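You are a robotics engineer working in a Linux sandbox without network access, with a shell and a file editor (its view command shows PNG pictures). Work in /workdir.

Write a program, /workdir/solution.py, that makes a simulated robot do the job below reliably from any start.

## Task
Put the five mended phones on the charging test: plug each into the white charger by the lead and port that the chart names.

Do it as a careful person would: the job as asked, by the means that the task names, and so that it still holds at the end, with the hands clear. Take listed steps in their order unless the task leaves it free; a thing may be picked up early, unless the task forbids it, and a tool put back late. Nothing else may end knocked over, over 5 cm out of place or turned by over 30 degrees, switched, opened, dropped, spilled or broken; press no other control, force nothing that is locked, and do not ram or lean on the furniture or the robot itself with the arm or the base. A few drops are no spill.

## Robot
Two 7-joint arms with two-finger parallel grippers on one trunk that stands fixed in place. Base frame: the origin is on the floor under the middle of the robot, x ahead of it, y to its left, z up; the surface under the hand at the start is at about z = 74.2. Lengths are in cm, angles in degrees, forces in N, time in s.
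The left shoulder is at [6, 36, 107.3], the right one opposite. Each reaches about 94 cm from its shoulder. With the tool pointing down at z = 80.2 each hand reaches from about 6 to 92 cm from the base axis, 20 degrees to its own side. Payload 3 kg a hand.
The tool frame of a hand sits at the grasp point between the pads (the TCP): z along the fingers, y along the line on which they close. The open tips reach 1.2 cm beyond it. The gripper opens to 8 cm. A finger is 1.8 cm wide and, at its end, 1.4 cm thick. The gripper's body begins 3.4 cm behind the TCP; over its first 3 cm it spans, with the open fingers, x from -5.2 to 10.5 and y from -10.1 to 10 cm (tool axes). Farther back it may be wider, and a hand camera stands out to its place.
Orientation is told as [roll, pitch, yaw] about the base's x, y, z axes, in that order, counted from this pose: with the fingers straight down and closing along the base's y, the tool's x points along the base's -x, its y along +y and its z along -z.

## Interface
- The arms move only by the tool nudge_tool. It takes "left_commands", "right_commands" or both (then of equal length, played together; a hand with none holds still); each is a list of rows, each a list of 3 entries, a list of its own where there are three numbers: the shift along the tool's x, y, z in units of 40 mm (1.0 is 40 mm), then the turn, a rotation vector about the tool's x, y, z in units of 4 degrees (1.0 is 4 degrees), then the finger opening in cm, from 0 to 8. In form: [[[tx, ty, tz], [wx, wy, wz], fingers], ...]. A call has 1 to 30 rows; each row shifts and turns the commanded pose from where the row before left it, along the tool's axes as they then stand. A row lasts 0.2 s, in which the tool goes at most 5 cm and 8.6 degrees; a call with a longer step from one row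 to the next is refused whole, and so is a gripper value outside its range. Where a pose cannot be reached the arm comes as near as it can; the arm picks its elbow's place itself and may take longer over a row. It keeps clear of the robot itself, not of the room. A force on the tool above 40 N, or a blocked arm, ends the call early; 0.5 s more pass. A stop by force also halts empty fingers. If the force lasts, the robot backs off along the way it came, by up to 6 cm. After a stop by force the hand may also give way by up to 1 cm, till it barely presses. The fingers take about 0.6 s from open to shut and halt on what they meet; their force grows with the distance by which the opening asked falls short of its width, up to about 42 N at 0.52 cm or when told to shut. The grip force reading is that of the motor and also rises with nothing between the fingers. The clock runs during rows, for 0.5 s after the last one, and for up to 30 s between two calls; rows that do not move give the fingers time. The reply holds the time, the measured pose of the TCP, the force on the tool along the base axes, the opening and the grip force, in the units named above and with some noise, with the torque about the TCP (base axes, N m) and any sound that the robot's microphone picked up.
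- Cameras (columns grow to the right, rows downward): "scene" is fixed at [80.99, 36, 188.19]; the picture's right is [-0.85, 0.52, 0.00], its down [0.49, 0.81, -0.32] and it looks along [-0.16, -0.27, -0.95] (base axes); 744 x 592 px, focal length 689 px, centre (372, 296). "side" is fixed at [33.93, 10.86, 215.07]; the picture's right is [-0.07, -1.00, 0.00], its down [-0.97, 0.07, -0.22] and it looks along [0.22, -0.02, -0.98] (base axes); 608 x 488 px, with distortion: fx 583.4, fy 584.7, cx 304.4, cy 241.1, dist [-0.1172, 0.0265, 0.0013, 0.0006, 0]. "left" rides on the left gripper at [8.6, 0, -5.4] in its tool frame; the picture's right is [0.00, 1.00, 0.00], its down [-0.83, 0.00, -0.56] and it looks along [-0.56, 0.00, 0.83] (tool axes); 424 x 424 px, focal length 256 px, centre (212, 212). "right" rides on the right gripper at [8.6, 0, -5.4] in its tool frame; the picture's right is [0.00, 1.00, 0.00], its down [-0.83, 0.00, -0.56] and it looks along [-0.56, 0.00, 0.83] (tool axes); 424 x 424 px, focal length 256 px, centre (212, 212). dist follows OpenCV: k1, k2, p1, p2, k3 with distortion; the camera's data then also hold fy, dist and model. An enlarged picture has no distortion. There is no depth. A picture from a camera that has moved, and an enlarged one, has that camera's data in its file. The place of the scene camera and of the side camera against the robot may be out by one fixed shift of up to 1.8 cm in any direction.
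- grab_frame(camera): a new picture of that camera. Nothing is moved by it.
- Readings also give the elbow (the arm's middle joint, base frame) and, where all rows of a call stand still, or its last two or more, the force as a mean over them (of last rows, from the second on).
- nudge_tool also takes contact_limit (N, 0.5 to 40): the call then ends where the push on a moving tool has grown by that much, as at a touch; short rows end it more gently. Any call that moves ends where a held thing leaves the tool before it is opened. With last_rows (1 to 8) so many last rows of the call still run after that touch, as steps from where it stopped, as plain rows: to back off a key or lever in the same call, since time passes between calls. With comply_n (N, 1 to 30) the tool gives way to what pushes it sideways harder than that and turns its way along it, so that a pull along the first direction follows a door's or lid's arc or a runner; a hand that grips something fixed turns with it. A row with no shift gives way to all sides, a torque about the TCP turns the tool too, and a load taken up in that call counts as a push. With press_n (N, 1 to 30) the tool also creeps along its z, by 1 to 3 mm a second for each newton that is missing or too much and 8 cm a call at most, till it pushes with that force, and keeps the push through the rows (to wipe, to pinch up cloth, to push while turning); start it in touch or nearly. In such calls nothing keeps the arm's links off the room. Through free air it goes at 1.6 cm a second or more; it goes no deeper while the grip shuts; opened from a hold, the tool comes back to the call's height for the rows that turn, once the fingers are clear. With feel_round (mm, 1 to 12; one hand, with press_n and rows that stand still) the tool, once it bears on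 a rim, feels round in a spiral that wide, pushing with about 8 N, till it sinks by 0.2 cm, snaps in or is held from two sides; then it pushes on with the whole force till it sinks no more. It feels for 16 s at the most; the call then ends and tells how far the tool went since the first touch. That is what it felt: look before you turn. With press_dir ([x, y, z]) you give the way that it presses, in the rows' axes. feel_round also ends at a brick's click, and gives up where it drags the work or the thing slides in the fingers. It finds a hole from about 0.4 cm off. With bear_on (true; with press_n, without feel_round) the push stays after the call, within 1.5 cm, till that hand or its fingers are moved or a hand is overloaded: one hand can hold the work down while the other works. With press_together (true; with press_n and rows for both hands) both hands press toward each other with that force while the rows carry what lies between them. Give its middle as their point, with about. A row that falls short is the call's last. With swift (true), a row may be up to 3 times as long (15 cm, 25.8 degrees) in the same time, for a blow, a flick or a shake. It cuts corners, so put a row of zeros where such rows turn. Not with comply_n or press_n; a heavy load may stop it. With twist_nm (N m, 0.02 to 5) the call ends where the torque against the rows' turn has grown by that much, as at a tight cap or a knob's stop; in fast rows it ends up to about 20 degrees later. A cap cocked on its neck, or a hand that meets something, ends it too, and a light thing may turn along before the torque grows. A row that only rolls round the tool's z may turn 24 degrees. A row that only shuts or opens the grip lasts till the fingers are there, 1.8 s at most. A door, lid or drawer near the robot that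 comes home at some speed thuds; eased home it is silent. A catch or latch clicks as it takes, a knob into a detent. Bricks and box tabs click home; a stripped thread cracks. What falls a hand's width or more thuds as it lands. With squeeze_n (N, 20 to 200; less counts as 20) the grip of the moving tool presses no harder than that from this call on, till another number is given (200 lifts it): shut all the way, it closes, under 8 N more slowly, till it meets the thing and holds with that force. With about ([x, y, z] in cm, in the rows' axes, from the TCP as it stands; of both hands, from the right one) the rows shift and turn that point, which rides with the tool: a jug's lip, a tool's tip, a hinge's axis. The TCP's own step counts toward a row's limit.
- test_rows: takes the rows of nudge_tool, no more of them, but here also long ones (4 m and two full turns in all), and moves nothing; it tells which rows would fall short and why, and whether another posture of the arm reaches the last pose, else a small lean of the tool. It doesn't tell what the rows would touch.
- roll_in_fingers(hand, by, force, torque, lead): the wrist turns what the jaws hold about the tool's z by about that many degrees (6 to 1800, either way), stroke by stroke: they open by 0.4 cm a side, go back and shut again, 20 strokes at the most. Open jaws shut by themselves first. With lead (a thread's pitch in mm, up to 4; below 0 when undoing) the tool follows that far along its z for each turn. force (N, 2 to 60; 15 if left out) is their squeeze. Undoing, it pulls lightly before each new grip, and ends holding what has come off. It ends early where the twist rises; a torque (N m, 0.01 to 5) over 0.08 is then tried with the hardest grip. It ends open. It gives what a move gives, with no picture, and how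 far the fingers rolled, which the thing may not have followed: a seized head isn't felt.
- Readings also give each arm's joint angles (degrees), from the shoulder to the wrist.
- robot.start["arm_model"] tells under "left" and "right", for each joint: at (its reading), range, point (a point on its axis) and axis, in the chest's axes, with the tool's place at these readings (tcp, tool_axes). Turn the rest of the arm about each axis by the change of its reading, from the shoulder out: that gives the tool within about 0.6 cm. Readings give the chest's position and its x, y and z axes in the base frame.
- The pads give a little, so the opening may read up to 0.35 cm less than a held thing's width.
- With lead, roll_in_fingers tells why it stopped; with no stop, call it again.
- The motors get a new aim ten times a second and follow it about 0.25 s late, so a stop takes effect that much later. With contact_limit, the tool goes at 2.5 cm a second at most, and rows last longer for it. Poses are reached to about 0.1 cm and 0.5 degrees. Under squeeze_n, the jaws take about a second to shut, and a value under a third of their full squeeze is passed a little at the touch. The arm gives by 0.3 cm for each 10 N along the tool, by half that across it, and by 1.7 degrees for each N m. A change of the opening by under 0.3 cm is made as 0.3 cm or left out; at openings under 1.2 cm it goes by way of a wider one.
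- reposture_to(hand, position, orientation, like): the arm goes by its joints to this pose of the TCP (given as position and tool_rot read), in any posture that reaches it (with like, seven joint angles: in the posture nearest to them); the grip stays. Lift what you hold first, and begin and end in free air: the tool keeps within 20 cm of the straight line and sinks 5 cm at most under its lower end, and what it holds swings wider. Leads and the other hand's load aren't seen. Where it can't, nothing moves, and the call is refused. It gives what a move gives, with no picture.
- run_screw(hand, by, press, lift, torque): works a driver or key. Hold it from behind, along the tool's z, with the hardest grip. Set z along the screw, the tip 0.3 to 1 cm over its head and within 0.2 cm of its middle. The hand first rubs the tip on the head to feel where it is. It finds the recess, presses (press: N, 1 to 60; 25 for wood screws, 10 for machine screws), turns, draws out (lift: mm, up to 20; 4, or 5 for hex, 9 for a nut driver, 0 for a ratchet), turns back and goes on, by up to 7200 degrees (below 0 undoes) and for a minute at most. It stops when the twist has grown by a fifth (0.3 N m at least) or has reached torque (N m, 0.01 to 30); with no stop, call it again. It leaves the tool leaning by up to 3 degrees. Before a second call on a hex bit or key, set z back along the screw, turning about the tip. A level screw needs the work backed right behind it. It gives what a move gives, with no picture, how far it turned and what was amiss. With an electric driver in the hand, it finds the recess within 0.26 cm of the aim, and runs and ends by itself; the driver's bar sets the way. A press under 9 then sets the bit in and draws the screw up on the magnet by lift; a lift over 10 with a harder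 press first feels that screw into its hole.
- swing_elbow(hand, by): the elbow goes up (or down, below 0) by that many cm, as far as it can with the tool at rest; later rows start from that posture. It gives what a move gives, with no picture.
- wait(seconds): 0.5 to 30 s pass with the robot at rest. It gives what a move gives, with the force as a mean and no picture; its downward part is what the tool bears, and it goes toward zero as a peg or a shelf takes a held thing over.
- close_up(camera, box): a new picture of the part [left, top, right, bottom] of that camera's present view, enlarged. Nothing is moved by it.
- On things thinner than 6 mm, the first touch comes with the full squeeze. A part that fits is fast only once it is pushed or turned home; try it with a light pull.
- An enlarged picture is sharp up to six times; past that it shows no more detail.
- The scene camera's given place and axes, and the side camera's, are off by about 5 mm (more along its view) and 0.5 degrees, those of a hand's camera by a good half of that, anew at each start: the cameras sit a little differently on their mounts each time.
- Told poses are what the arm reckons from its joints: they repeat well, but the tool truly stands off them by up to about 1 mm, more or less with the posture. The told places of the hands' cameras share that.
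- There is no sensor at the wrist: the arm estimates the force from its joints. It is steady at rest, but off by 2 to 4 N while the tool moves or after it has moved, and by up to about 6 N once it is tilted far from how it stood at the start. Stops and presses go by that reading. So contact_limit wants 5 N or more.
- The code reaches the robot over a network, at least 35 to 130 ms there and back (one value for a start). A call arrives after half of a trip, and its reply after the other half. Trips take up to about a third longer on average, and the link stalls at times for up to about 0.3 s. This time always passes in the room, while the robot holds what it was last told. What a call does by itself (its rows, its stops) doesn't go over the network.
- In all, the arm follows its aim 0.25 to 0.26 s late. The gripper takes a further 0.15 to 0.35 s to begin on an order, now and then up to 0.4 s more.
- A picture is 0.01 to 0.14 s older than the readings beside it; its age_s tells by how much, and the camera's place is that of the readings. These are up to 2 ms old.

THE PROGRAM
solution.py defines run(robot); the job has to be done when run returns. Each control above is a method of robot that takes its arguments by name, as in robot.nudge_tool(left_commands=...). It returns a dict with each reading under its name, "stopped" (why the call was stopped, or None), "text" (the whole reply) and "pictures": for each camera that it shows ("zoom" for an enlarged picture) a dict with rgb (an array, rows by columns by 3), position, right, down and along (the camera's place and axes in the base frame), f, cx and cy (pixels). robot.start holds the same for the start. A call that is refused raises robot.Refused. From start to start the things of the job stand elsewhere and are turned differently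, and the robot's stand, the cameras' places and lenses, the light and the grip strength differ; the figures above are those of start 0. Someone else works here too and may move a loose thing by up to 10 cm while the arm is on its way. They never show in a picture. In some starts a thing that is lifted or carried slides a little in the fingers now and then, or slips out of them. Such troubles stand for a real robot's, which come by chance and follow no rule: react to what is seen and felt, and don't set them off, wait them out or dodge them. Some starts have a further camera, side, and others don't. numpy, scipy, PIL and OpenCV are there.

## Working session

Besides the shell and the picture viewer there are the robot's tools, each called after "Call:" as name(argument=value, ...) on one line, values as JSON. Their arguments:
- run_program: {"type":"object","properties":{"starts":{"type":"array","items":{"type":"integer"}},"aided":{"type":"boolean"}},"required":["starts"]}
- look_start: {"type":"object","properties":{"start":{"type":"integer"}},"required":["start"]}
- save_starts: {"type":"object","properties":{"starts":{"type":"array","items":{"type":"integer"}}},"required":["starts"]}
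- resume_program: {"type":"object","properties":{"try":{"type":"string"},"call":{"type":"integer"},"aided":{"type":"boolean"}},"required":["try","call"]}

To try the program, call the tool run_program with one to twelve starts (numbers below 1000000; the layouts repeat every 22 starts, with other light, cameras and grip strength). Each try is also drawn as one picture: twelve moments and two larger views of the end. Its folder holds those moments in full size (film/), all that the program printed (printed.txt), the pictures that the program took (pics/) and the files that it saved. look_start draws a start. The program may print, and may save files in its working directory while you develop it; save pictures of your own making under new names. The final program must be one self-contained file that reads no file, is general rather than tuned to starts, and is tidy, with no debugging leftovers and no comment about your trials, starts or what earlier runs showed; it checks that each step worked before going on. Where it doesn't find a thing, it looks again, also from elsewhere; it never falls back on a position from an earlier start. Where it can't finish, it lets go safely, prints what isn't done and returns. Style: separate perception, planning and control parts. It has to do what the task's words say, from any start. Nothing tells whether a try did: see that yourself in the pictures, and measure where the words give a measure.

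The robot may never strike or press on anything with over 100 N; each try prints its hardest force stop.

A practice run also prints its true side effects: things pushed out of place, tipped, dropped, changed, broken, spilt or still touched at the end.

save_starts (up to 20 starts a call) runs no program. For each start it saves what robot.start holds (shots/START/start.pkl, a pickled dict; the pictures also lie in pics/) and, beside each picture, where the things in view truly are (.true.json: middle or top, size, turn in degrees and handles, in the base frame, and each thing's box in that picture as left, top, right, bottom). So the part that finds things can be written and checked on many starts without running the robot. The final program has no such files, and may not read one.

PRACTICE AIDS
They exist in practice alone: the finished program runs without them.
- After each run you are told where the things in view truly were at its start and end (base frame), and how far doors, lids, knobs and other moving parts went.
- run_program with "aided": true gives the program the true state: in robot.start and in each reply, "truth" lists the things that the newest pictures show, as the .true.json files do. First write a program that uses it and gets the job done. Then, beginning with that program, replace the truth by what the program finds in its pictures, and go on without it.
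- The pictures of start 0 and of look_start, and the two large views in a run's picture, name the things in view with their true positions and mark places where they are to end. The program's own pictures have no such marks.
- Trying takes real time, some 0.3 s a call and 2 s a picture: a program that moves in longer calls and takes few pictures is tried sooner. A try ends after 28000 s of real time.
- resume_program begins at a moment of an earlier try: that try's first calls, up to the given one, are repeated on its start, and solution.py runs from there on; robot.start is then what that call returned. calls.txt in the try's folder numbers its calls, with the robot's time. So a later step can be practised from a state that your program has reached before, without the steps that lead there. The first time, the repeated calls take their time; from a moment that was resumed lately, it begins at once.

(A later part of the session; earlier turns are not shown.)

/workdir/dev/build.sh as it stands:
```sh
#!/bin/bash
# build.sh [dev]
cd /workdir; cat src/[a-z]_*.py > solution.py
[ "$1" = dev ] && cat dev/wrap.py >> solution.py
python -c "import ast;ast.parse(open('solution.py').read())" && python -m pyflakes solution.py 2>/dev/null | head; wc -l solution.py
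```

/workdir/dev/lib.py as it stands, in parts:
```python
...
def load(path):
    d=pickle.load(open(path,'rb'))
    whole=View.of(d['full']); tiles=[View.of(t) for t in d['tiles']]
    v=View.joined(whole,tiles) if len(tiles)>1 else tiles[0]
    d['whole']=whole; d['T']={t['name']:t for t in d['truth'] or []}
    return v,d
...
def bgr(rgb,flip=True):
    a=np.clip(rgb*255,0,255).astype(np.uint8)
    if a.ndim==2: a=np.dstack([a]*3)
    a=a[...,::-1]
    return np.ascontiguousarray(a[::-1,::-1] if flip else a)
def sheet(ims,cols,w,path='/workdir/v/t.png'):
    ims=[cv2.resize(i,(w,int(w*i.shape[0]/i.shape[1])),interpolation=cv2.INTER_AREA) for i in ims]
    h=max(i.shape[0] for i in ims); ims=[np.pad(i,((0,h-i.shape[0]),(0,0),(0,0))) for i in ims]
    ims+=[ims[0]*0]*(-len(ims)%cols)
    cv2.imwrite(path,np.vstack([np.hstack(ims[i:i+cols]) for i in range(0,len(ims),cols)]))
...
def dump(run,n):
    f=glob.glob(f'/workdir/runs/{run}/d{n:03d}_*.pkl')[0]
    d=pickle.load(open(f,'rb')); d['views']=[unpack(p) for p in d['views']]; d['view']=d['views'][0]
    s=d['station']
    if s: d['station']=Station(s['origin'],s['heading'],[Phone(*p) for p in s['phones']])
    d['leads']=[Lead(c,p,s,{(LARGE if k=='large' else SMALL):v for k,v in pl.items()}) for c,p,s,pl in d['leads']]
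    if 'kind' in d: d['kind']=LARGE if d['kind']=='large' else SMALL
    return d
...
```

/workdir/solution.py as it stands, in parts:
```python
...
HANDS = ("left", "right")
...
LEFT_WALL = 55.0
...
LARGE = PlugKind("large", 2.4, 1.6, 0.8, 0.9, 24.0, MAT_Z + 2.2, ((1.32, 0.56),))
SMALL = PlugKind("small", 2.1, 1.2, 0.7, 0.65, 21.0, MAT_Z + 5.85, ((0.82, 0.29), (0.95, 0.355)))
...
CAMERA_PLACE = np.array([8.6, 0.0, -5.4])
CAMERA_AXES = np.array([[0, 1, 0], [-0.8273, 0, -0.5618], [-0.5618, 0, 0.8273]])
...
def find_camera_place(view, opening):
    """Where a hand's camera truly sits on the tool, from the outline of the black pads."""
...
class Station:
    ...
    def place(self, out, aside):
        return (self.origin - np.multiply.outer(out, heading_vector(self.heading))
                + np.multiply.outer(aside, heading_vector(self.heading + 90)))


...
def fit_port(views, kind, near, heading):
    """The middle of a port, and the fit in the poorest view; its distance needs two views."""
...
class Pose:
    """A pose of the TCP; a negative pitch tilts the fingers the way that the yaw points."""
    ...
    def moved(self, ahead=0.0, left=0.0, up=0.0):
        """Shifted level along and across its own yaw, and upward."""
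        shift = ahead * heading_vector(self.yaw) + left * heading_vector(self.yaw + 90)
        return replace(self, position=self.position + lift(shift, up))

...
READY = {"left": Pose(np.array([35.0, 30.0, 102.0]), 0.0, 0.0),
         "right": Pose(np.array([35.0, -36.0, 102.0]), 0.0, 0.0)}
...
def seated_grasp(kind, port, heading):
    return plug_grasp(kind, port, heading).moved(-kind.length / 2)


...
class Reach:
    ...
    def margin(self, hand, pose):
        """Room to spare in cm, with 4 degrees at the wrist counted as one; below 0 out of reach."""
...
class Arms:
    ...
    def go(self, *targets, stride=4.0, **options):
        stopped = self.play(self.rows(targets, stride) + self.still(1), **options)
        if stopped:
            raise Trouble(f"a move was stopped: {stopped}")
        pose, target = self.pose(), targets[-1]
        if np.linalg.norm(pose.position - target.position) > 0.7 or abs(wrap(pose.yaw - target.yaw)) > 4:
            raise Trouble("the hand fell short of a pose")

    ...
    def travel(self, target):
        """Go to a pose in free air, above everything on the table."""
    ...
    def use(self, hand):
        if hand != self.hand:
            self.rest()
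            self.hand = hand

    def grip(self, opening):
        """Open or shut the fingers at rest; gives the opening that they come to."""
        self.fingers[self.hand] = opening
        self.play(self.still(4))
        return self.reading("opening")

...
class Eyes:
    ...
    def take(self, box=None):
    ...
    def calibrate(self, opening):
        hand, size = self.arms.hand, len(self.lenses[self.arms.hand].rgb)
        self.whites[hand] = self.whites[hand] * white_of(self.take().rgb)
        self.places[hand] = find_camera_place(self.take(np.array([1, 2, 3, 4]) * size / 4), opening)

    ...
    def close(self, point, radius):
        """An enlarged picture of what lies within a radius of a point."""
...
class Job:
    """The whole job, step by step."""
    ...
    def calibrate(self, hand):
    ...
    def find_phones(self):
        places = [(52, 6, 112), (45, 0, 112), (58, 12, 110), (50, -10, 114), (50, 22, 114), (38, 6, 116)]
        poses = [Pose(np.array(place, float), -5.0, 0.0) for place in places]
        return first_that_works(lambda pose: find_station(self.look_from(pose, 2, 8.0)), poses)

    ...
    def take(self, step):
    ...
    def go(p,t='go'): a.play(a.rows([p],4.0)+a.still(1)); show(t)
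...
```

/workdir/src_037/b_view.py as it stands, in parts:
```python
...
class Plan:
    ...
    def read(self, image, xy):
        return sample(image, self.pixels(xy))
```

View /workdir/v/t.png

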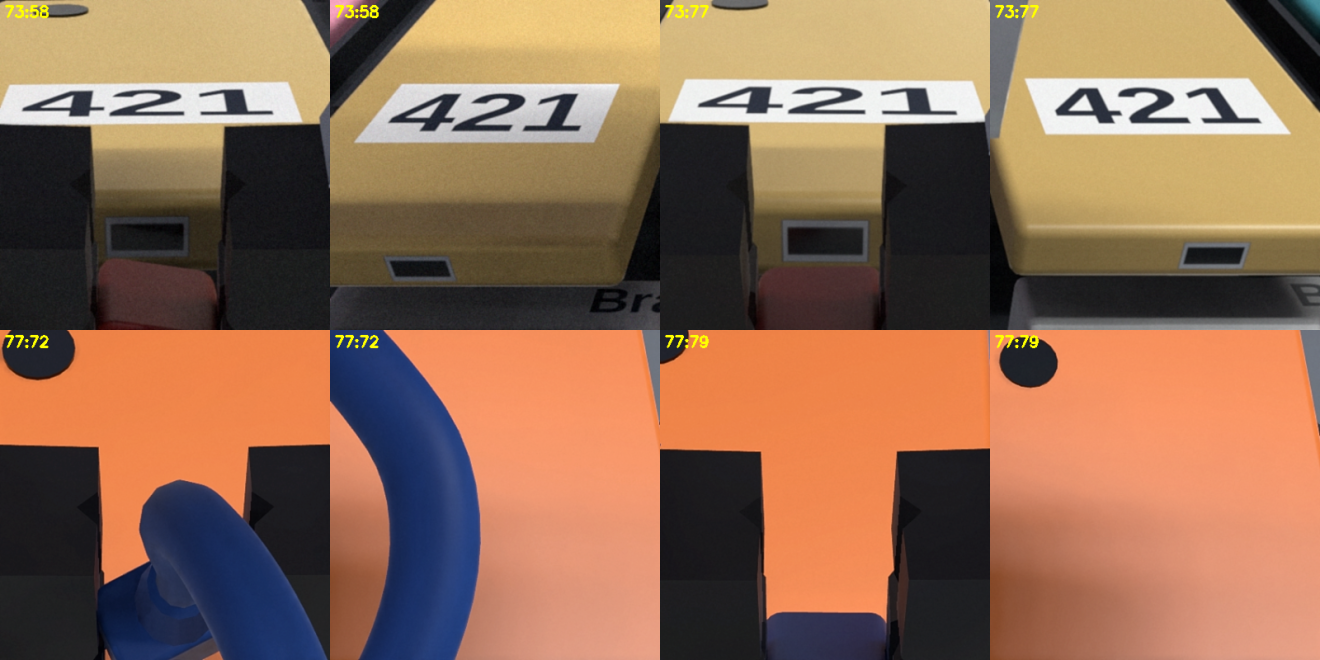

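```bash
cd /workdir; awk '{gsub(/\[/,"",$1)} $1>=389 && $1<=419' runs/037_start73/log.txt | cut -c1-200; awk '{gsub(/\[/,"",$1)} $1>=451 && $1<=503' runs/037_start77/log.txt | cut -c1-200; python - <<'E'
import pickle,glob
for r,ns in (('037_start73',(36,38,77)),('037_start77',(42,44,46,79))):
    for n in ns:
        d=pickle.load(open(glob.glob(f'/workdir/runs/{r}/d{n:03d}_*.pkl')[0],'rb'))
        print(r,n,[(k,t['centre'],t['_call']) for k,t in d['truth'].items() if 'phone' in k and t['_call']>d['call']-3], [(k,t['centre'],t['tilt']) for k,t in d['truth'].items() if 'plug' in k and t['_call']>d['call']-1])
E
```

```text
389 837s] gap d034 white large (-0.05, 0.95) true [70.45, -8.2, 76.3] port [70.37, -8.22, 76.37]
389 837s] STEP red small right cost 0.0 cord 0.0 at [33.98, 8.23] pitch/turn/head -15.0 0.0 126 goal None way []
391 840s] aim d035 err [-0.21, 0.02] 0 z 74.3 tilt 90
395 848s] grip 1.09 26.8
403 872s] port d036 [76.15, 6.64, 80.02] moved [0.35, 0.13, -0.03] score 0.9900000095367432
404 872s] held d037 [0.05, 0.13] up -1.0 roll 0.0 score 0.98 true [0.42, -0.05] up 0
411 888s] seat False off [-0.92, 0.1, -0.27] pushes 1.46 1.21
418 900s] port d038 [75.75, 6.6, 80.74] moved [-0.05, 0.09, 0.69] score 0.44999998807907104
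48 53s] grip 1.5 30.9
451 996s] SCENE d040 rS(28,14,104|0.99) yS(29,-10,-111|0.98) wS(23,-19,-75|0.90) bS(35,-11,-137|0.98) cpu5.5
451 996s] STEP blue small right cost 4.4 cord 0.0 at [35.37, -10.81] pitch/turn/head -15.0 0.0 -137 goal None way []
456 1016s] aim d041 err [-0.24, 0.1] 0 z 74.3 tilt 90
460 1024s] grip 1.09 31.4
469 1050s] port d042 [76.13, -16.03, 80.0] moved [0.2, -0.01, -0.05] score 0.9900000095367432
470 1050s] held d043 [0.01, 0.03] up 5.5 roll 2.0 score 0.95 true [0.16, -0.04] up 6
478 1070s] seat False off [-0.79, -0.12, -0.34] pushes 1.20 0.86~
485 1082s] port d044 [77.43, -16.05, 80.4] moved [1.5, -0.04, 0.35] score 0.6100000143051147
486 1082s] held d045 [0.02, 0.04] up 5.0 roll -5.0 score 0.8 true [-0.56, 0.08] up 21
495 1105s] seat False off [-1.02, 0.1, 0.46] pushes 0.07~ 0.01~
502 1118s] port d046 [74.28, -16.63, 80.11] moved [-1.65, -0.61, 0.06] score 0.009999999776482582
037_start73 36 [('mended phone', [82.2, 6.6, 80.0], 403)] [('large green plug', [69.7, 2.6, 76.4], 91), ('oval green plug', [63.3, 20.0, 74.5], 90), ('large red plug', [69.7, -4.6, 76.4], 91), ('small red plug', [70.5, 6.3, 80.0], 90), ('large yellow plug', [69.7, 6.2, 76.4], 91), ('oval yellow plug', [45.6, -12.5, 74.3], 90), ('large white plug', [69.7, -8.2, 76.3], 93), ('small white plug', [53.7, -23.3, 74.5], 91), ('large blue plug', [69.7, -1.0, 76.4], 92), ('oval blue plug', [61.9, -22.4, 74.5], 90)]
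037_start73 38 [('mended phone', [78.8, 6.5, 80.0], 418)] [('large green plug', [69.7, 2.6, 76.4], 91), ('oval green plug', [63.3, 20.0, 74.5], 90), ('large red plug', [69.7, -4.6, 76.4], 91), ('small red plug', [69.9, 6.4, 80.2], 106), ('large yellow plug', [69.7, 6.2, 76.4], 91), ('oval yellow plug', [45.6, -12.5, 74.3], 90), ('large white plug', [69.7, -8.2, 76.3], 93), ('small white plug', [53.7, -23.3, 74.5], 91), ('large blue plug', [69.7, -1.0, 76.4], 92), ('oval blue plug', [61.9, -22.4, 74.5], 90)]
037_start73 77 [('mended phone', [78.8, 6.5, 80.0], 762)] [('large green plug', [69.7, 2.6, 76.4], 90), ('oval green plug', [75.4, 14.2, 80.0], 91), ('large red plug', [69.7, -4.6, 76.4], 90), ('small red plug', [70.1, 6.6, 80.1], 90), ('large yellow plug', [69.7, 6.2, 76.4], 91), ('oval yellow plug', [75.4, -1.0, 80.0], 90), ('large white plug', [69.7, -8.2, 76.4], 92), ('small white plug', [75.4, -8.7, 80.0], 94), ('large blue plug', [69.7, -1.0, 76.4], 91), ('oval blue plug', [75.5, -16.2, 80.0], 91)]
037_start77 42 [('mended phone', [82.5, -16.2, 80.0], 469)] [('large green plug', [69.7, 2.6, 76.4], 90), ('oval green plug', [75.4, 14.2, 80.0], 91), ('large red plug', [69.7, -4.6, 76.4], 90), ('small red plug', [47.7, 13.2, 74.3], 90), ('large yellow plug', [69.8, 6.2, 76.4], 90), ('oval yellow plug', [47.0, -12.1, 74.3], 90), ('large white plug', [69.7, -8.2, 76.3], 93), ('small white plug', [53.2, -20.7, 74.3], 90), ('large blue plug', [69.8, -1.0, 76.4], 90), ('oval blue plug', [70.3, -16.2, 80.0], 96)]
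037_start77 44 [('mended phone', [79.0, -16.2, 80.0], 485)] [('large green plug', [69.7, 2.6, 76.4], 90), ('oval green plug', [75.4, 14.2, 80.0], 91), ('large red plug', [69.7, -4.6, 76.4], 90), ('small red plug', [47.7, 13.1, 74.3], 90), ('large yellow plug', [69.8, 6.2, 76.4], 90), ('oval yellow plug', [47.0, -12.1, 74.3], 90), ('large white plug', [69.7, -8.2, 76.3], 93), ('small white plug', [53.2, -20.7, 74.3], 90), ('large blue plug', [69.8, -1.0, 76.4], 90), ('oval blue plug', [69.7, -16.2, 80.1], 111)]
037_start77 46 [('mended phone', [74.4, -16.2, 78.2], 502)] [('large green plug', [69.7, 2.6, 76.4], 90), ('oval green plug', [75.4, 14.2, 80.0], 91), ('large red plug', [69.7, -4.6, 76.4], 90), ('small red plug', [47.7, 13.1, 74.3], 90), ('large yellow plug', [69.8, 6.2, 76.4], 90), ('oval yellow plug', [47.0, -12.1, 74.3], 90), ('large white plug', [69.7, -8.2, 76.3], 93), ('small white plug', [53.2, -20.7, 74.3], 90), ('large blue plug', [69.7, -1.0, 76.4], 90), ('oval blue plug', [69.6, -16.1, 80.1], 108)]
037_start77 79 [('mended phone', [74.4, -16.2, 78.2], 803)] [('large green plug', [69.7, 2.6, 76.4], 90), ('oval green plug', [75.4, 14.2, 80.0], 91), ('large red plug', [69.7, -4.6, 76.4], 90), ('small red plug', [75.4, 6.7, 80.0], 92), ('large yellow plug', [69.8, 6.2, 76.4], 90), ('oval yellow plug', [75.4, -1.0, 80.0], 92), ('large white plug', [69.7, -8.2, 76.4], 91), ('small white plug', [75.4, -8.6, 80.1], 91), ('large blue plug', [69.7, -1.1, 76.4], 89), ('oval blue plug', [68.9, -16.8, 79.9], 90)]
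```

```bash
cd /workdir; cat > dev/s2.py <<'E'
import re,sys,glob
for f in sorted(glob.glob(f'/workdir/runs/{sys.argv[1]}/log.txt')):
    o=[];st=g=h=None
    for l in open(f):
        if 'STEP' in l and 'UNKINK' not in l: w=l.split(); st=w[3][0]+w[4][0].upper()+w[5][0]
        if '  grip' in l: g=l.split()[-1]
        if '  held' in l: m=re.search(r'up (\S+) roll (\S+)',l); h=f'{float(m[1]):.0f}/{float(m[2]):.0f}'
        if 'sits badly' in l: o.append(f'{st} BAD {h}')
        if '  seat' in l and (st[1]=='S' or 'False' in l or len(l.split('pushes')[1].split())>1): o.append(f"{st} {float(g):.0f}N {h} "+l.split('pushes ')[1].strip())
    print(f.split('/')[-2][-4:],' | '.join(o))
E
python dev/s2.py '037*'; python dev/s2.py '024*'
```

```text
rt66 gSl 27N 0/0 1.32s | wSl 27N 0/2 1.68 0.89s | bSl 27N -0/-2 1.14s | rSl 27N -0/0 1.76 1.30s | ySl 27N 0/2 0.97s
rt67 
rt69 wLr 31N 0/0 2.17 2.16 1.36s | gLr 32N -2/0 2.02 2.01 2.01 2.01 | gLr BAD -16/0 | gLr BAD -16/0 | gLr BAD -16/0 | gLr 32N -14/0 1.87 1.85 1.82 1.83 1.87 1.87 1.88 1.88 | gLr 32N -14/0 1.89 1.88 1.87 1.87 0.98s | gSr 32N -0/0 1.74 1.74 1.49 1.08s | wSr 32N -0/2 1.45s | rSr 32N 1/0 1.66 1.61 1.63 1.58 1.02s | bSl 32N -0/0 1.46s | ySl 32N -0/-2 1.34s
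rt71 wSl 30N -0/0 1.65 0.71s~ | bSr 30N -1/0 1.19s | rSl 30N 2/0 1.03s | gSl 30N -2/-2 1.09s | ySl 30N 0/2 0.96s
rt73 rSr 27N -1/0 1.46 1.21 | bSr 27N -0/-2 1.23s | wSr 27N 1/-7 1.05s | gSl 26N -0/2 1.16s | ySl 27N 0/-2 1.12s
rt75 
rt77 gSl 31N -0/-2 1.74s | bSr 31N 6/2 1.20 0.86~ | bSr 31N 5/-5 0.07~ 0.01~ | rSr 31N 2/0 1.55 0.80s | ySl 31N -0/0 1.41s | wSl 31N 0/-2 1.41s
rt79 
rt80 gSl 43N -0/-2 1.32s | wSl 42N 0/2 1.39s | rSr 42N 6/0 1.86 1.88 1.32s | bSr 42N -1/-4 1.62 1.12s | ySl 42N 0/-2 1.36s
rt81 yLr 34N -6/0 2.03 2.03 1.16s | wLr 34N -2/0 1.69 0.98s~ | gLl BAD -4/-26 | gSl 34N -0/-2 1.42s | rSl 34N 0/0 1.34s | ySl 34N 0/0 1.46s | wSr 34N -0/2 1.83 1.80 1.25s | bSr 34N -1/0 1.31s
rt25 gLr BAD -18/0 | rSl 39N 0/0 1.26s | ySl 39N 0/0 1.18s | wSl 39N 0/-2 1.25s | gSl 39N 0/2 1.25s | bSl 39N -0/-4 1.73 1.32s
rt39 gLl 27N 0/10 1.71 1.00s | gSl 27N -0/0 1.23s | bSl 27N -0/0 1.43s | wSl 27N 0/0 1.23s | ySl 27N -0/2 1.23s
rt46 wSl 26N 5/0 1.76 1.17s | bSl 26N 0/-2 1.24s | ySl 26N 0/-2 1.27s | rSl 26N 0/0 1.24s | gSl 26N -0/2 1.18s
rt48 wLr 42N -0/2 2.06 2.06 2.10 2.26 2.04 | rLl 42N -0/-5 1.73 1.21s~ | gSl 42N -0/2 1.20s | wSl 42N -0/2 1.37 1.11s | rSr 42N -1/0 1.76 1.75 1.75 1.74 1.20s | bSr 42N -2/0 1.67 1.34s | ySr 42N -0/2 1.65 1.25s
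rt50 gSl 28N 0/2 1.07s | bSr 28N 0/2 1.23s | wSr 28N -0/2 1.57s | rSl 28N -2/0 1.38s | ySl 28N -0/-4 1.69 1.03s
rt52 rLl 41N -2/-2 1.61 1.21s | gSl 41N -0/2 1.14s | wSl 41N -1/0 1.26s | bSl 41N -0/-2 1.17s | rSl 41N 0/2 1.22s | ySl 41N 0/0 1.07s
rt54 yLr 36N -0/0 1.46 1.30s | gLl 36N 7/-18 1.68 1.25s | ySl 36N 0/0 1.29s
rt57 yLr 37N -2/0 1.47 1.13s | wLr 37N -2/2 1.98 1.43 1.29s | wSr 37N -0/2 1.78 1.75 1.73 1.69 1.31 1.34 1.30 | wSr 37N 6/0 1.30 1.29 1.32 1.32 1.16 1.15 1.31 1.31 1.32 1.32 | wSr 37N 6/0 1.31 1.30 1.29 1.30 1.28 1.14 1.29 1.28 1.27 1.27 | gSl 37N 0/-2 1.30s | bSr 37N -1/0 1.25s | rSr 37N 2/0 1.67 1.42 0.85s | ySl 38N 0/0 1.37s
```

```bash
cd /workdir; cat > dev/s3.py <<'E'
import re,sys,glob,numpy as np,collections
R=collections.defaultdict(list)
for f in sorted(sum((glob.glob(f'/workdir/runs/{g}/log.txt') for g in sys.argv[1:]),[])):
    for l in open(f):
        if 'ORDERS' in l:
            o=eval(re.search(r'ORDERS (\[.*?\])',l)[1]); cx=round((o[0]-1.2)/5)*5+1.2; cy=round((o[1]+1)/5)*5-1
        if 'STEP' in l and 'UNKINK' not in l: w=l.split(); st=w[4][0].upper()+w[5][0]; col=w[3]
        if '  port d' in l: p=np.array(eval(re.search(r'port d\d+ (\[.*?\])',l)[1]))
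        if '  seat True' in l:
            off=eval(re.search(r'off (\[.*?\])',l)[1]); n=len(l.split('pushes')[1].split())
            ty=cy+({'green':15.2,'red':7.6,'yellow':0,'white':-7.6,'blue':-15.2} if st[0]=='S' else {'green':3.6,'red':-3.6,'yellow':7.2,'white':-7.2,'blue':0})[col]
            R[st].append((off[1],off[2],p[1]-ty,p[2]-(80.05 if st[0]=='S' else 76.4),n,p[0]-cx+(5.7 if st[0]=='L' else 0)))
for k,v in sorted(R.items()):
    v=np.array(v); print(k,len(v),'off y,z | seen-true y,z | n | x',v.mean(0).round(3),v.std(0).round(3))
    if k[1]=='r': print('  ',[(round(a,2),round(b,2),round(c,2),int(n)) for a,b,c,_,n,_ in v.tolist() if n>1])
E
python dev/s3.py '037*' '024*'; sed -n 1,134p src/b_view.py | grep -n -A42 "def find_camera_place" | head -70
```

```text
Ll 44 off y,z | seen-true y,z | n | x [-0.038 -0.049  0.005  0.035  1.091 -0.052] [0.045 0.049 0.063 0.034 0.287 0.076]
Lr 43 off y,z | seen-true y,z | n | x [ 0.021 -0.011  0.007 -0.11   1.302 -0.062] [0.076 0.074 0.123 0.086 0.793 0.074]
   [(0.04, 0.08, 0.03, 2), (-0.0, -0.01, 0.06, 2), (-0.01, 0.1, 0.04, 3), (-0.11, -0.03, 0.19, 3), (-0.08, 0.16, 0.21, 5), (-0.08, -0.08, 0.1, 3), (-0.09, -0.22, 0.09, 2)]
Sl 49 off y,z | seen-true y,z | n | x [-0.037 -0.031  0.008  0.034  1.143 -0.046] [0.033 0.053 0.072 0.037 0.35  0.089]
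Sr 18 off y,z | seen-true y,z | n | x [-0.016 -0.055  0.064 -0.074  2.167 -0.079] [0.055 0.062 0.096 0.071 1.344 0.104]
   [(-0.03, 0.01, 0.04, 5), (0.01, -0.08, 0.05, 2), (0.03, -0.01, 0.05, 2), (-0.02, 0.04, 0.03, 3), (-0.06, -0.07, 0.2, 4), (-0.09, -0.13, 0.21, 5), (-0.03, -0.11, 0.15, 2), (-0.09, -0.02, 0.02, 3), (-0.05, -0.12, 0.09, 2), (-0.1, -0.09, 0.1, 3)]
```

```bash
cd /workdir; grep -h -B2 -A40 "def find_camera_place" src/*.py | head -64; cat > dev/s4.py <<'E'
import re,sys,glob,numpy as np,collections
for f in sorted(sum((glob.glob(f'/workdir/runs/{g}/log.txt') for g in sys.argv[1:]),[])):
    R=collections.defaultdict(list)
    for l in open(f):
        if 'ORDERS' in l:
            o=eval(re.search(r'ORDERS (\[.*?\])',l)[1]); cx=round((o[0]-1.2)/5)*5+1.2; cy=round((o[1]+1)/5)*5-1; cam=eval(l.split('cam')[1])
        if 'STEP' in l and 'UNKINK' not in l: w=l.split(); st=w[4][0].upper()+w[5][0]; col=w[3]
        if '  port d' in l and float(l.split()[-1])>.8:
            p=np.array(eval(re.search(r'port d\d+ (\[.*?\])',l)[1]))
            ty=cy+({'green':15.2,'red':7.6,'yellow':0,'white':-7.6,'blue':-15.2} if st[0]=='S' else {'green':3.6,'red':-3.6,'yellow':7.2,'white':-7.2,'blue':0})[col]
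            R[st[1]].append((p[1]-ty,p[2]-(80.05 if st[0]=='S' else 76.4)))
    print(f.split('/')[-2][-2:],*[(h,len(R[h]),np.mean(R[h],0).round(2).tolist(),np.std(R[h],0).round(2).tolist(),cam[i]) for i,h in enumerate('lr') if R[h]])
E
python dev/s4.py '037*' '024*' | tr -d "'" | sed 's/, /,/g'
```

```text
def find_camera_place(view, opening):
    """Where a hand's camera truly sits on the tool, from the outline of the black pads."""
    near, far, thickness, top, tip = 0.88, -0.84, 0.934, -0.538, 0.977
    edges = []
    for side in (-1, 1):
        for z in np.linspace(top + 0.2, tip - 0.25, 10):
            edges.append(((near, side * (opening / 2 + thickness), z), (0, side, 0)))
        for y in opening / 2 + np.linspace(0.3, 0.7, 5):
            edges.append(((near, side * y, tip), (0, 0, 1)))
            edges.append(((far, side * y, top), (0, 0, -1)))
    points, outward = np.array(edges).transpose(1, 0, 2)
    view = in_tool_frame(view, CAMERA_PLACE)
    grey = blur(log_grey(view.rgb), 1.0)

    def contrast(shifts, gap):
        moved = points - (shifts @ CAMERA_AXES)[:, None]
        outside = sample(grey, view.pixels(moved + gap * outward))
        return np.tanh(1.5 * (outside - sample(grey, view.pixels(moved - gap * outward)))).mean(axis=1)

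    rough, score = climb(lambda s: contrast(s, 0.06), np.zeros(3), [[(0.8, 0.05), (0.8, 0.05), (1.4, 0.1)]])
    shift, _ = climb(lambda s: contrast(s, 0.02), rough, [[(0.08, 0.01), (0.08, 0.01), (0.2, 0.02)]])
    if score < 0.55:
        raise Trouble("the finger pads do not show clearly")
    return CAMERA_PLACE + shift @ CAMERA_AXES


@dataclass
class Phone:
    """The middle of a phone's front end, and the phone's colour."""
    front: np.ndarray
    colour: np.ndarray


@dataclass
class Station:
    """The rack of phones with the charger before it; its heading points into the ports."""
    origin: np.ndarray
    heading: float
    phones: list

    def local(self, xy):
25 (l,11,[0.08,0.01],[0.01,0.02],[0.01,0.25,-0.14]) (r,4,[-0.0,-0.05],[0.02,0.03],[0.05,-0.08,0.02])
39 (l,13,[0.11,0.05],[0.02,0.03],[0.09,0.13,0.26])
46 (l,9,[-0.01,0.0],[0.02,0.03],[-0.18,0.2,0.56]) (r,2,[-0.32,-0.48],[0.0,0.0],[0.11,-0.17,0.26])
48 (l,6,[0.07,0.06],[0.02,0.02],[-0.02,0.29,0.44]) (r,7,[0.05,-0.09],[0.01,0.01],[-0.05,-0.04,0.3])
50 (l,9,[-0.05,0.0],[0.02,0.02],[0.04,0.05,0.7]) (r,5,[-0.08,-0.03],[0.01,0.02],[0.29,-0.11,-0.18])
52 (l,14,[-0.0,0.04],[0.01,0.02],[0.01,0.32,0.2])
54 (l,3,[0.08,0.01],[0.02,0.02],[-0.2,-0.38,0.1]) (r,3,[0.03,-0.22],[0.02,0.01],[0.03,0.06,-0.78])
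57 (l,5,[-0.03,0.07],[0.01,0.03],[0.34,-0.09,0.06]) (r,7,[0.05,-0.09],[0.01,0.03],[0.21,-0.09,-0.62])
66 (l,10,[-0.07,0.05],[0.02,0.02],[0.03,0.14,0.08]) (r,2,[0.08,-0.05],[0.02,0.05],[-0.22,-0.29,-0.1])
67 (l,1,[0.01,0.03],[0.0,0.0],[-0.2,0.13,-0.12]) (r,3,[-0.14,-0.14],[0.01,0.01],[0.03,-0.02,0.0])
69 (l,4,[0.04,0.05],[0.03,0.01],[-0.3,0.07,-0.04]) (r,11,[0.23,-0.02],[0.03,0.02],[0.15,-0.25,0.48])
71 (l,8,[-0.02,0.05],[0.01,0.01],[-0.3,0.09,0.12]) (r,2,[-0.09,-0.13],[0.01,0.01],[-0.08,-0.26,0.96])
73 (l,3,[-0.17,0.07],[0.0,0.01],[-0.13,0.24,-0.14]) (r,7,[0.02,-0.03],[0.02,0.04],[0.02,0.02,-0.6])
75 (l,1,[-0.11,0.06],[0.0,0.0],[0.04,-0.18,0.04]) (r,4,[-0.22,-0.12],[0.01,0.03],[-0.25,0.06,0.8])
77 (l,6,[-0.04,0.01],[0.04,0.02],[-0.09,-0.21,-0.14]) (r,4,[0.15,-0.04],[0.01,0.01],[0.22,0.1,-0.0])
79 (r,3,[0.03,-0.05],[0.01,0.01],[-0.18,-0.18,-0.4])
80 (l,5,[0.02,0.02],[0.02,0.03],[0.05,-0.05,0.38]) (r,6,[0.07,-0.21],[0.04,0.06],[0.45,-0.07,0.02])
81 (l,5,[0.05,0.08],[0.01,0.03],[-0.01,-0.16,0.02]) (r,7,[0.1,-0.11],[0.01,0.03],[-0.02,-0.51,-0.2])
```

```bash
cd /workdir; dev/build.sh; cat >> solution.py <<'E'

import pickle
def run(robot):
    j=Job(robot); a=j.arms; D=[]
    for h in HANDS:
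        a.use(h); s=1 if h=='left' else -1; o=[]
        for pose,op in [(replace(READY[h],pitch=10.0),3.6),(replace(READY[h],pitch=10.0),1.2),(Pose(np.array([38,15*s,90.]),40.,0.),3.6),(Pose(np.array([38,15*s,90.]),40.,0.),1.2),(Pose(np.array([38,15*s,90.]),40.,0.),2.4)]:
            a.travel(pose); op=a.grip(op); size=len(j.eyes.lenses[h].rgb)
            v=j.eyes.take(np.array([1,2,3,4])*size/4)
            try: o.append(((find_camera_place(v,op)-CAMERA_PLACE)@CAMERA_AXES.T).round(2).tolist())
            except Trouble: o.append(None)
            D.append((h,op,dict(rgb=(v.rgb*255).astype(np.uint8),position=v.position,axes=v.axes,focal=v.focal,centre=v.centre)))
        print(h,str(o).replace(' ',''))
    pickle.dump(D,open('cal.pkl','wb'))
E
```

```text
1954 solution.py
```

Call:
run_program(starts=[46,69,80], aided=true)

```text
start 46: the program ran to its end; ended at 42 s after 32 calls; force stops 0; side effects: none; picture: runs/039_start46/film.png
truly, at the start (base frame, cm): green lead middle [58.5, 34.4, 74.4]; large green plug middle [58.2, 23.9, 74.6], turned -170.0 degrees; oval green plug middle [62.5, 24.7, 74.5], turned -170.0 degrees; red lead middle [47.1, 22.9, 74.2]; large red plug middle [46.5, 12.5, 74.4], turned -171.0 degrees; small red plug middle [50.9, 13.2, 74.3], turned -171.0 degrees; yellow lead middle [62.0, 0.5, 74.4]; large yellow plug middle [59.8, 10.8, 74.6], turned 0.0 degrees; oval yellow plug middle [64.2, 10.7, 74.5], turned 0.0 degrees; white lead middle [51.7, -11.2, 74.3]; large white plug middle [48.9, -1.2, 74.4], turned 3.0 degrees; small white plug middle [53.2, -1.0, 74.3], turned 4.0 degrees; blue lead middle [62.0, -14.1, 74.5]; large blue plug middle [58.6, -4.2, 74.6], turned 7.0 degrees; oval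 blue plug middle [63.0, -3.7, 74.6], turned 7.0 degrees; main board middle [62.5, -34.3, 75.6], turned -90.0 degrees
truly, at the end (base frame, cm): green lead middle [58.5, 34.4, 74.4]; large green plug middle [58.2, 23.9, 74.6], turned -170.0 degrees; oval green plug middle [62.5, 24.7, 74.5], turned -170.0 degrees; red lead middle [47.1, 22.9, 74.2]; large red plug middle [46.5, 12.5, 74.4], turned -171.0 degrees; small red plug middle [50.9, 13.2, 74.3], turned -171.0 degrees; yellow lead middle [62.0, 0.5, 74.4]; large yellow plug middle [59.8, 10.8, 74.6], turned 0.0 degrees; oval yellow plug middle [64.2, 10.7, 74.5], turned 0.0 degrees; white lead middle [51.7, -11.2, 74.3]; large white plug middle [48.9, -1.2, 74.4], turned 3.0 degrees; small white plug middle [53.2, -1.0, 74.3], turned 4.0 degrees; blue lead middle [62.0, -14.1, 74.5]; large blue plug middle [58.6, -4.2, 74.6], turned 7.0 degrees; oval blue plug middle [63.0, -3.7, 74.6], turned 7.0 degrees; main board middle [62.5, -34.3, 75.6], turned -90.0 degrees
left [[-0.18,0.2,0.56],[-0.18,0.21,0.58],[-0.18,0.21,0.56],[-0.18,0.22,0.6],[-0.18,0.22,0.58]]
right [[0.11,-0.19,0.22],[0.11,-0.17,0.26],[0.11,-0.18,0.24],[0.11,-0.17,0.26],[0.11,-0.17,0.26]]

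start 69: the program ran to its end; ended at 42 s after 32 calls; force stops 0; side effects: none; picture: runs/039_start69/film.png
truly, at the start (base frame, cm): green lead middle [66.4, 29.1, 74.4]; large green plug middle [60.3, 20.6, 74.6], turned 157.0 degrees; oval green plug middle [64.3, 18.9, 74.5], turned 157.0 degrees; red lead middle [36.1, 12.8, 74.2]; large red plug middle [37.7, 2.5, 74.4], turned -159.0 degrees; small red plug middle [41.8, 4.1, 74.3], turned -159.0 degrees; yellow lead middle [51.6, 4.3, 74.4]; large yellow plug middle [52.8, 14.7, 74.6], turned -19.0 degrees; oval yellow plug middle [57.0, 13.3, 74.5], turned -19.0 degrees; white lead middle [37.4, -20.8, 74.2]; large white plug middle [42.0, -11.5, 74.4], turned -39.0 degrees; small white plug middle [45.4, -14.3, 74.5], turned -39.0 degrees; blue lead middle [57.8, -17.7, 74.4]; large blue plug middle [53.5, -8.2, 74.6], turned 12.0 degrees; oval blue plug middle [57.8, -7.3, 74.5], turned 12.0 degrees; mended phone middle [72.5, -16.2, 80.0], turned -90.0 degrees
truly, at the end (base frame, cm): green lead middle [66.4, 29.1, 74.4]; large green plug middle [60.3, 20.6, 74.6], turned 157.0 degrees; oval green plug middle [64.3, 18.9, 74.5], turned 157.0 degrees; red lead middle [36.1, 12.8, 74.2]; large red plug middle [37.7, 2.5, 74.4], turned -159.0 degrees; small red plug middle [41.8, 4.1, 74.3], turned -159.0 degrees; yellow lead middle [51.6, 4.3, 74.4]; large yellow plug middle [52.8, 14.7, 74.6], turned -19.0 degrees; oval yellow plug middle [57.0, 13.3, 74.5], turned -19.0 degrees; white lead middle [37.4, -20.8, 74.2]; large white plug middle [42.0, -11.5, 74.4], turned -39.0 degrees; small white plug middle [45.4, -14.3, 74.5], turned -39.0 degrees; blue lead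 middle [57.8, -17.7, 74.4]; large blue plug middle [53.5, -8.2, 74.6], turned 12.0 degrees; oval blue plug middle [57.8, -7.3, 74.5], turned 12.0 degrees; main board middle [52.5, -44.3, 75.6], turned -90.0 degrees
left [[-0.3,0.07,-0.04],[-0.3,0.05,-0.08],[-0.3,0.08,-0.04],[-0.3,0.06,-0.08],[-0.3,0.08,-0.02]]
right [[0.15,-0.24,0.5],[0.15,-0.25,0.48],[0.15,-0.23,0.5],[0.15,-0.25,0.48],[0.15,-0.22,0.52]]

start 80: the program ran to its end; ended at 41 s after 32 calls; force stops 0; side effects: none; picture: runs/039_start80/film.png
truly, at the start (base frame, cm): green lead middle [58.9, 34.0, 74.4]; large green plug middle [58.3, 23.5, 74.6], turned -171.0 degrees; oval green plug middle [62.6, 24.2, 74.5], turned -171.0 degrees; red lead middle [41.1, 15.4, 74.2]; large red plug middle [41.4, 4.9, 74.4], turned -166.0 degrees; small red plug middle [45.7, 6.0, 74.3], turned -166.0 degrees; yellow lead middle [61.9, 6.9, 74.4]; large yellow plug middle [56.3, 15.3, 74.6], turned 30.0 degrees; oval yellow plug middle [60.2, 17.5, 74.5], turned 30.0 degrees; white lead middle [60.0, -27.7, 74.5]; large white plug middle [54.3, -18.6, 74.6], turned 20.0 degrees; small white plug middle [58.8, -17.8, 74.5], turned 21.0 degrees; blue lead middle [65.7, -24.5, 74.5]; large blue plug middle [65.1, -14.5, 74.6], turned -9.0 degrees; oval blue plug middle [69.1, -14.4, 74.5], turned -8.0 degrees; main board middle [57.5, -39.3, 75.6], turned -90.0 degrees
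truly, at the end (base frame, cm): green lead middle [58.9, 34.0, 74.4]; large green plug middle [58.3, 23.5, 74.6], turned -171.0 degrees; oval green plug middle [62.6, 24.2, 74.5], turned -171.0 degrees; red lead middle [41.1, 15.4, 74.2]; large red plug middle [41.4, 4.9, 74.4], turned -166.0 degrees; small red plug middle [45.7, 6.0, 74.3], turned -166.0 degrees; yellow lead middle [61.9, 6.9, 74.4]; large yellow plug middle [56.3, 15.3, 74.6], turned 30.0 degrees; oval yellow plug middle [60.2, 17.5, 74.5], turned 30.0 degrees; white lead middle [60.0, -27.7, 74.5]; large white plug middle [54.3, -18.6, 74.6], turned 20.0 degrees; small white plug middle [58.8, -17.8, 74.5], turned 21.0 degrees; blue lead middle [65.7, -24.5, 74.5]; large blue plug middle [65.1, -14.5, 74.6], turned -9.0 degrees; oval blue plug middle [69.1, -14.4, 74.5], turned -8.0 degrees; main board middle [57.5, -39.3, 75.6], turned -90.0 degrees
left [[0.05,-0.05,0.38],[0.05,-0.04,0.38],[0.05,-0.03,0.38],[0.04,-0.02,0.42],[0.05,-0.03,0.4]]
right [[0.45,-0.07,0.02],[0.45,-0.06,0.04],[0.45,-0.07,0.02],[0.45,-0.06,0.04],[0.45,-0.07,0.02]]
```

```bash
cd /workdir; python - <<'E'
exec(open('/workdir/dev/lib.py').read())
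ims=[]
for s in (46,69,80):
    D=pickle.load(open(f'runs/039_start{s}/cal.pkl','rb'))
    ims+=[bgr(D[i][2]['rgb']/255) for i in (0,2,5,7)]
sheet(ims,4,330)
E
```

```text
(no output)
```

View /workdir/v/t.png

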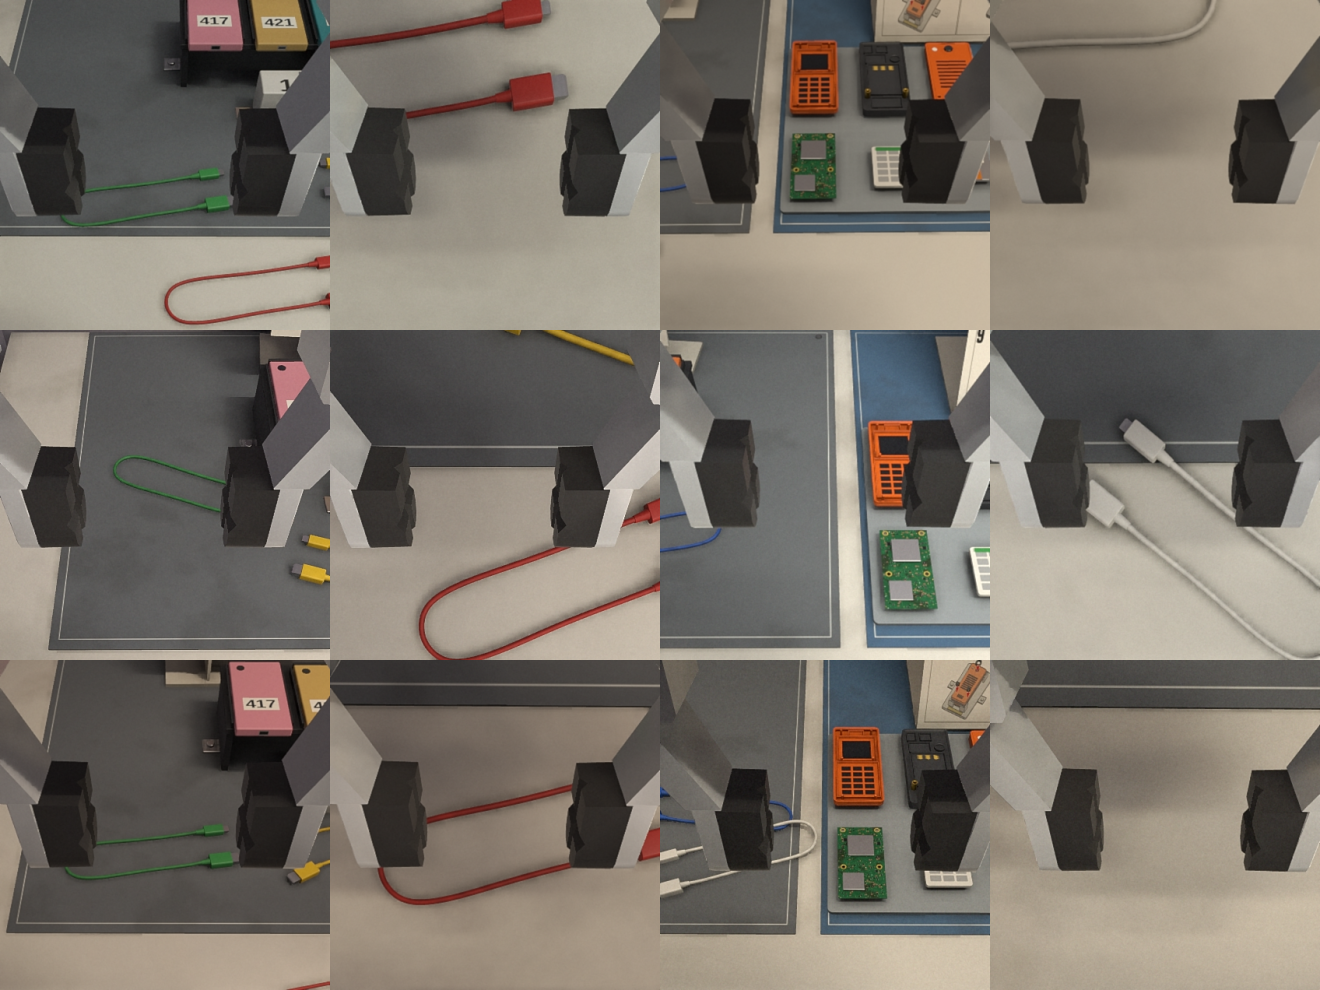

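```bash
cd /workdir; dev/build.sh; cat >> solution.py <<'E'

def run(robot):
    j=Job(robot); a=j.arms
    for h in HANDS: j.calibrate(h)
    st=j.station=j.find_phones(); j.reach.wall=st.place(0.0,LEFT_WALL)[1]
    cx=round((st.origin[0]-1.2)/5)*5+1.2; cy=round((st.origin[1]+1)/5)*5-1
    for h in HANDS:
        a.use(h); a.grip(1.3)
        for kind,p in ((SMALL,(cx,cy,80.05)),(SMALL,(cx,cy-15.2,80.05)),(LARGE,(cx-5.7,cy,76.4))):
            p=np.array(p); o=[]
            for d in (14,9,5,2.2):
                t=seated_grasp(kind,p,0.0).moved(-d).moved(up=0.6*(kind is LARGE))
                if j.reach.margin(h,t)<1: continue
                a.go(t) if o else a.travel(t)
                r,s=fit_port([j.eyes.close(p,2.2)],kind,p,0.0); o.append((r-p)[1:].round(2).tolist())
            print(h[0],kind.name[0],str(o).replace(' ',''))
E
```

```text
1954 solution.py
```

Call:
run_program(starts=[46,69,80], aided=true)

```text
start 46: the program ran to its end; ended at 69 s after 71 calls; force stops 0; side effects: none; picture: runs/040_start46/film.png
truly, at the start (base frame, cm): green lead middle [58.5, 34.4, 74.4]; large green plug middle [58.2, 23.9, 74.6], turned -170.0 degrees; oval green plug middle [62.5, 24.7, 74.5], turned -170.0 degrees; red lead middle [47.1, 22.9, 74.2]; large red plug middle [46.5, 12.5, 74.4], turned -171.0 degrees; small red plug middle [50.9, 13.2, 74.3], turned -171.0 degrees; yellow lead middle [62.0, 0.5, 74.4]; large yellow plug middle [59.8, 10.8, 74.6], turned 0.0 degrees; oval yellow plug middle [64.2, 10.7, 74.5], turned 0.0 degrees; white lead middle [51.7, -11.2, 74.3]; large white plug middle [48.9, -1.2, 74.4], turned 3.0 degrees; small white plug middle [53.2, -1.0, 74.3], turned 4.0 degrees; blue lead middle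 [62.0, -14.1, 74.5]; large blue plug middle [58.6, -4.2, 74.6], turned 7.0 degrees; oval blue plug middle [63.0, -3.7, 74.6], turned 7.0 degrees; main board middle [62.5, -34.3, 75.6], turned -90.0 degrees
truly, at the end (base frame, cm): green lead middle [58.5, 34.4, 74.4]; large green plug middle [58.2, 23.9, 74.6], turned -170.0 degrees; oval green plug middle [62.5, 24.7, 74.5], turned -170.0 degrees; red lead middle [47.1, 22.9, 74.2]; large red plug middle [46.5, 12.5, 74.4], turned -171.0 degrees; small red plug middle [50.9, 13.2, 74.3], turned -171.0 degrees; yellow lead middle [62.0, 0.5, 74.4]; large yellow plug middle [59.8, 10.8, 74.6], turned 0.0 degrees; oval yellow plug middle [64.2, 10.7, 74.5], turned 0.0 degrees; white lead middle [51.7, -11.2, 74.3]; large white plug middle [48.9, -1.2, 74.4], turned 3.0 degrees; small white plug middle [53.2, -1.0, 74.3], turned 4.0 degrees; blue lead middle [62.0, -14.1, 74.5]; large blue plug middle [58.6, -4.2, 74.6], turned 7.0 degrees; oval blue plug middle [63.0, -3.7, 74.6], turned 7.0 degrees; mended phone middle [82.7, 9.0, 80.0], turned -90.0 degrees
l s [[0.01,-0.03],[0.03,-0.02],[0.01,-0.06],[0.01,-0.04]]
l s [[0.02,-0.05],[0.01,-0.04],[-0.02,-0.05],[-0.01,-0.04]]
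l l [[0.05,-0.01],[0.03,-0.02],[0.01,-0.03],[-0.01,-0.02]]
r s [[0.24,-0.14],[0.18,-0.16],[0.07,-0.15],[0.03,-0.13]]
r s [[0.31,-0.17],[0.27,-0.17],[0.2,-0.15],[0.15,-0.14]]
r l [[0.27,-0.18],[0.22,-0.19],[0.18,-0.18],[0.08,-0.19]]

start 69: the program ran to its end; ended at 67 s after 71 calls; force stops 0; side effects: none; picture: runs/040_start69/film.png
truly, at the start (base frame, cm): green lead middle [66.4, 29.1, 74.4]; large green plug middle [60.3, 20.6, 74.6], turned 157.0 degrees; oval green plug middle [64.3, 18.9, 74.5], turned 157.0 degrees; red lead middle [36.1, 12.8, 74.2]; large red plug middle [37.7, 2.5, 74.4], turned -159.0 degrees; small red plug middle [41.8, 4.1, 74.3], turned -159.0 degrees; yellow lead middle [51.6, 4.3, 74.4]; large yellow plug middle [52.8, 14.7, 74.6], turned -19.0 degrees; oval yellow plug middle [57.0, 13.3, 74.5], turned -19.0 degrees; white lead middle [37.4, -20.8, 74.2]; large white plug middle [42.0, -11.5, 74.4], turned -39.0 degrees; small white plug middle [45.4, -14.3, 74.5], turned -39.0 degrees; blue lead middle [57.8, -17.7, 74.4]; large blue plug middle [53.5, -8.2, 74.6], turned 12.0 degrees; oval blue plug middle [57.8, -7.3, 74.5], turned 12.0 degrees; mended phone middle [72.5, -16.2, 80.0], turned -90.0 degrees
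truly, at the end (base frame, cm): green lead middle [66.4, 29.1, 74.4]; large green plug middle [60.3, 20.6, 74.6], turned 157.0 degrees; oval green plug middle [64.3, 18.9, 74.5], turned 157.0 degrees; red lead middle [36.1, 12.8, 74.2]; large red plug middle [37.7, 2.5, 74.4], turned -159.0 degrees; small red plug middle [41.8, 4.1, 74.3], turned -159.0 degrees; yellow lead middle [51.6, 4.3, 74.4]; large yellow plug middle [52.8, 14.7, 74.6], turned -19.0 degrees; oval yellow plug middle [57.0, 13.3, 74.5], turned -19.0 degrees; white lead middle [37.4, -20.8, 74.2]; large white plug middle [42.0, -11.5, 74.4], turned -39.0 degrees; small white plug middle [45.4, -14.3, 74.5], turned -39.0 degrees; blue lead middle [57.8, -17.7, 74.4]; large blue plug middle [53.5, -8.2, 74.6], turned 12.0 degrees; oval blue plug middle [57.8, -7.3, 74.5], turned 12.0 degrees; mended phone middle [72.7, -1.0, 80.0], turned -90.0 degrees
l s [[0.03,0.1],[0.02,0.09],[0.02,0.08],[0.0,0.05]]
l s [[0.04,0.1],[0.02,0.09],[0.01,0.07],[0.01,0.06]]
l l [[0.02,0.07],[0.0,0.06],[0.02,0.08],[-0.01,0.09]]
r s [[0.29,-0.07],[0.29,-0.06],[0.22,-0.06],[0.19,-0.07]]
r s [[0.27,-0.06],[0.23,-0.07],[0.2,-0.06],[0.17,-0.06]]
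r l [[0.25,-0.05],[0.24,-0.06],[0.24,-0.07],[0.15,-0.06]]

start 80: the program ran to its end; ended at 66 s after 71 calls; force stops 0; side effects: none; picture: runs/040_start80/film.png
truly, at the start (base frame, cm): green lead middle [58.9, 34.0, 74.4]; large green plug middle [58.3, 23.5, 74.6], turned -171.0 degrees; oval green plug middle [62.6, 24.2, 74.5], turned -171.0 degrees; red lead middle [41.1, 15.4, 74.2]; large red plug middle [41.4, 4.9, 74.4], turned -166.0 degrees; small red plug middle [45.7, 6.0, 74.3], turned -166.0 degrees; yellow lead middle [61.9, 6.9, 74.4]; large yellow plug middle [56.3, 15.3, 74.6], turned 30.0 degrees; oval yellow plug middle [60.2, 17.5, 74.5], turned 30.0 degrees; white lead middle [60.0, -27.7, 74.5]; large white plug middle [54.3, -18.6, 74.6], turned 20.0 degrees; small white plug middle [58.8, -17.8, 74.5], turned 21.0 degrees; blue lead middle [65.7, -24.5, 74.5]; large blue plug middle [65.1, -14.5, 74.6], turned -9.0 degrees; oval blue plug middle [69.1, -14.4, 74.5], turned -8.0 degrees; main board middle [57.5, -39.3, 75.6], turned -90.0 degrees
truly, at the end (base frame, cm): green lead middle [58.9, 34.0, 74.4]; large green plug middle [58.3, 23.5, 74.6], turned -171.0 degrees; oval green plug middle [62.6, 24.2, 74.5], turned -171.0 degrees; red lead middle [41.1, 15.4, 74.2]; large red plug middle [41.4, 4.9, 74.4], turned -166.0 degrees; small red plug middle [45.7, 6.0, 74.3], turned -166.0 degrees; yellow lead middle [61.9, 6.9, 74.4]; large yellow plug middle [56.3, 15.3, 74.6], turned 30.0 degrees; oval yellow plug middle [60.2, 17.5, 74.5], turned 30.0 degrees; white lead middle [60.0, -27.7, 74.5]; large white plug middle [54.3, -18.6, 74.6], turned 20.0 degrees; small white plug middle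 [58.8, -17.8, 74.5], turned 21.0 degrees; blue lead middle [65.7, -24.5, 74.5]; large blue plug middle [65.1, -14.5, 74.6], turned -9.0 degrees; oval blue plug middle [69.1, -14.4, 74.5], turned -8.0 degrees; mended phone middle [77.7, 4.0, 80.0], turned -90.0 degrees
l s [[-0.07,-0.01],[-0.01,-0.02],[-0.01,-0.03],[0.01,0.01]]
l s [[0.0,-0.08],[0.0,-0.03],[0.0,-0.03],[0.02,-0.03]]
l l [[-0.02,-0.03],[0.0,0.0],[-0.01,0.0],[0.03,-0.01]]
r s [[0.05,-0.28],[0.06,-0.26],[0.09,-0.29],[0.08,-0.27]]
r s [[0.06,-0.24],[0.1,-0.24],[0.07,-0.25],[0.09,-0.26]]
r l [[0.06,-0.27],[0.06,-0.26],[0.07,-0.27],[0.07,-0.25]]
```

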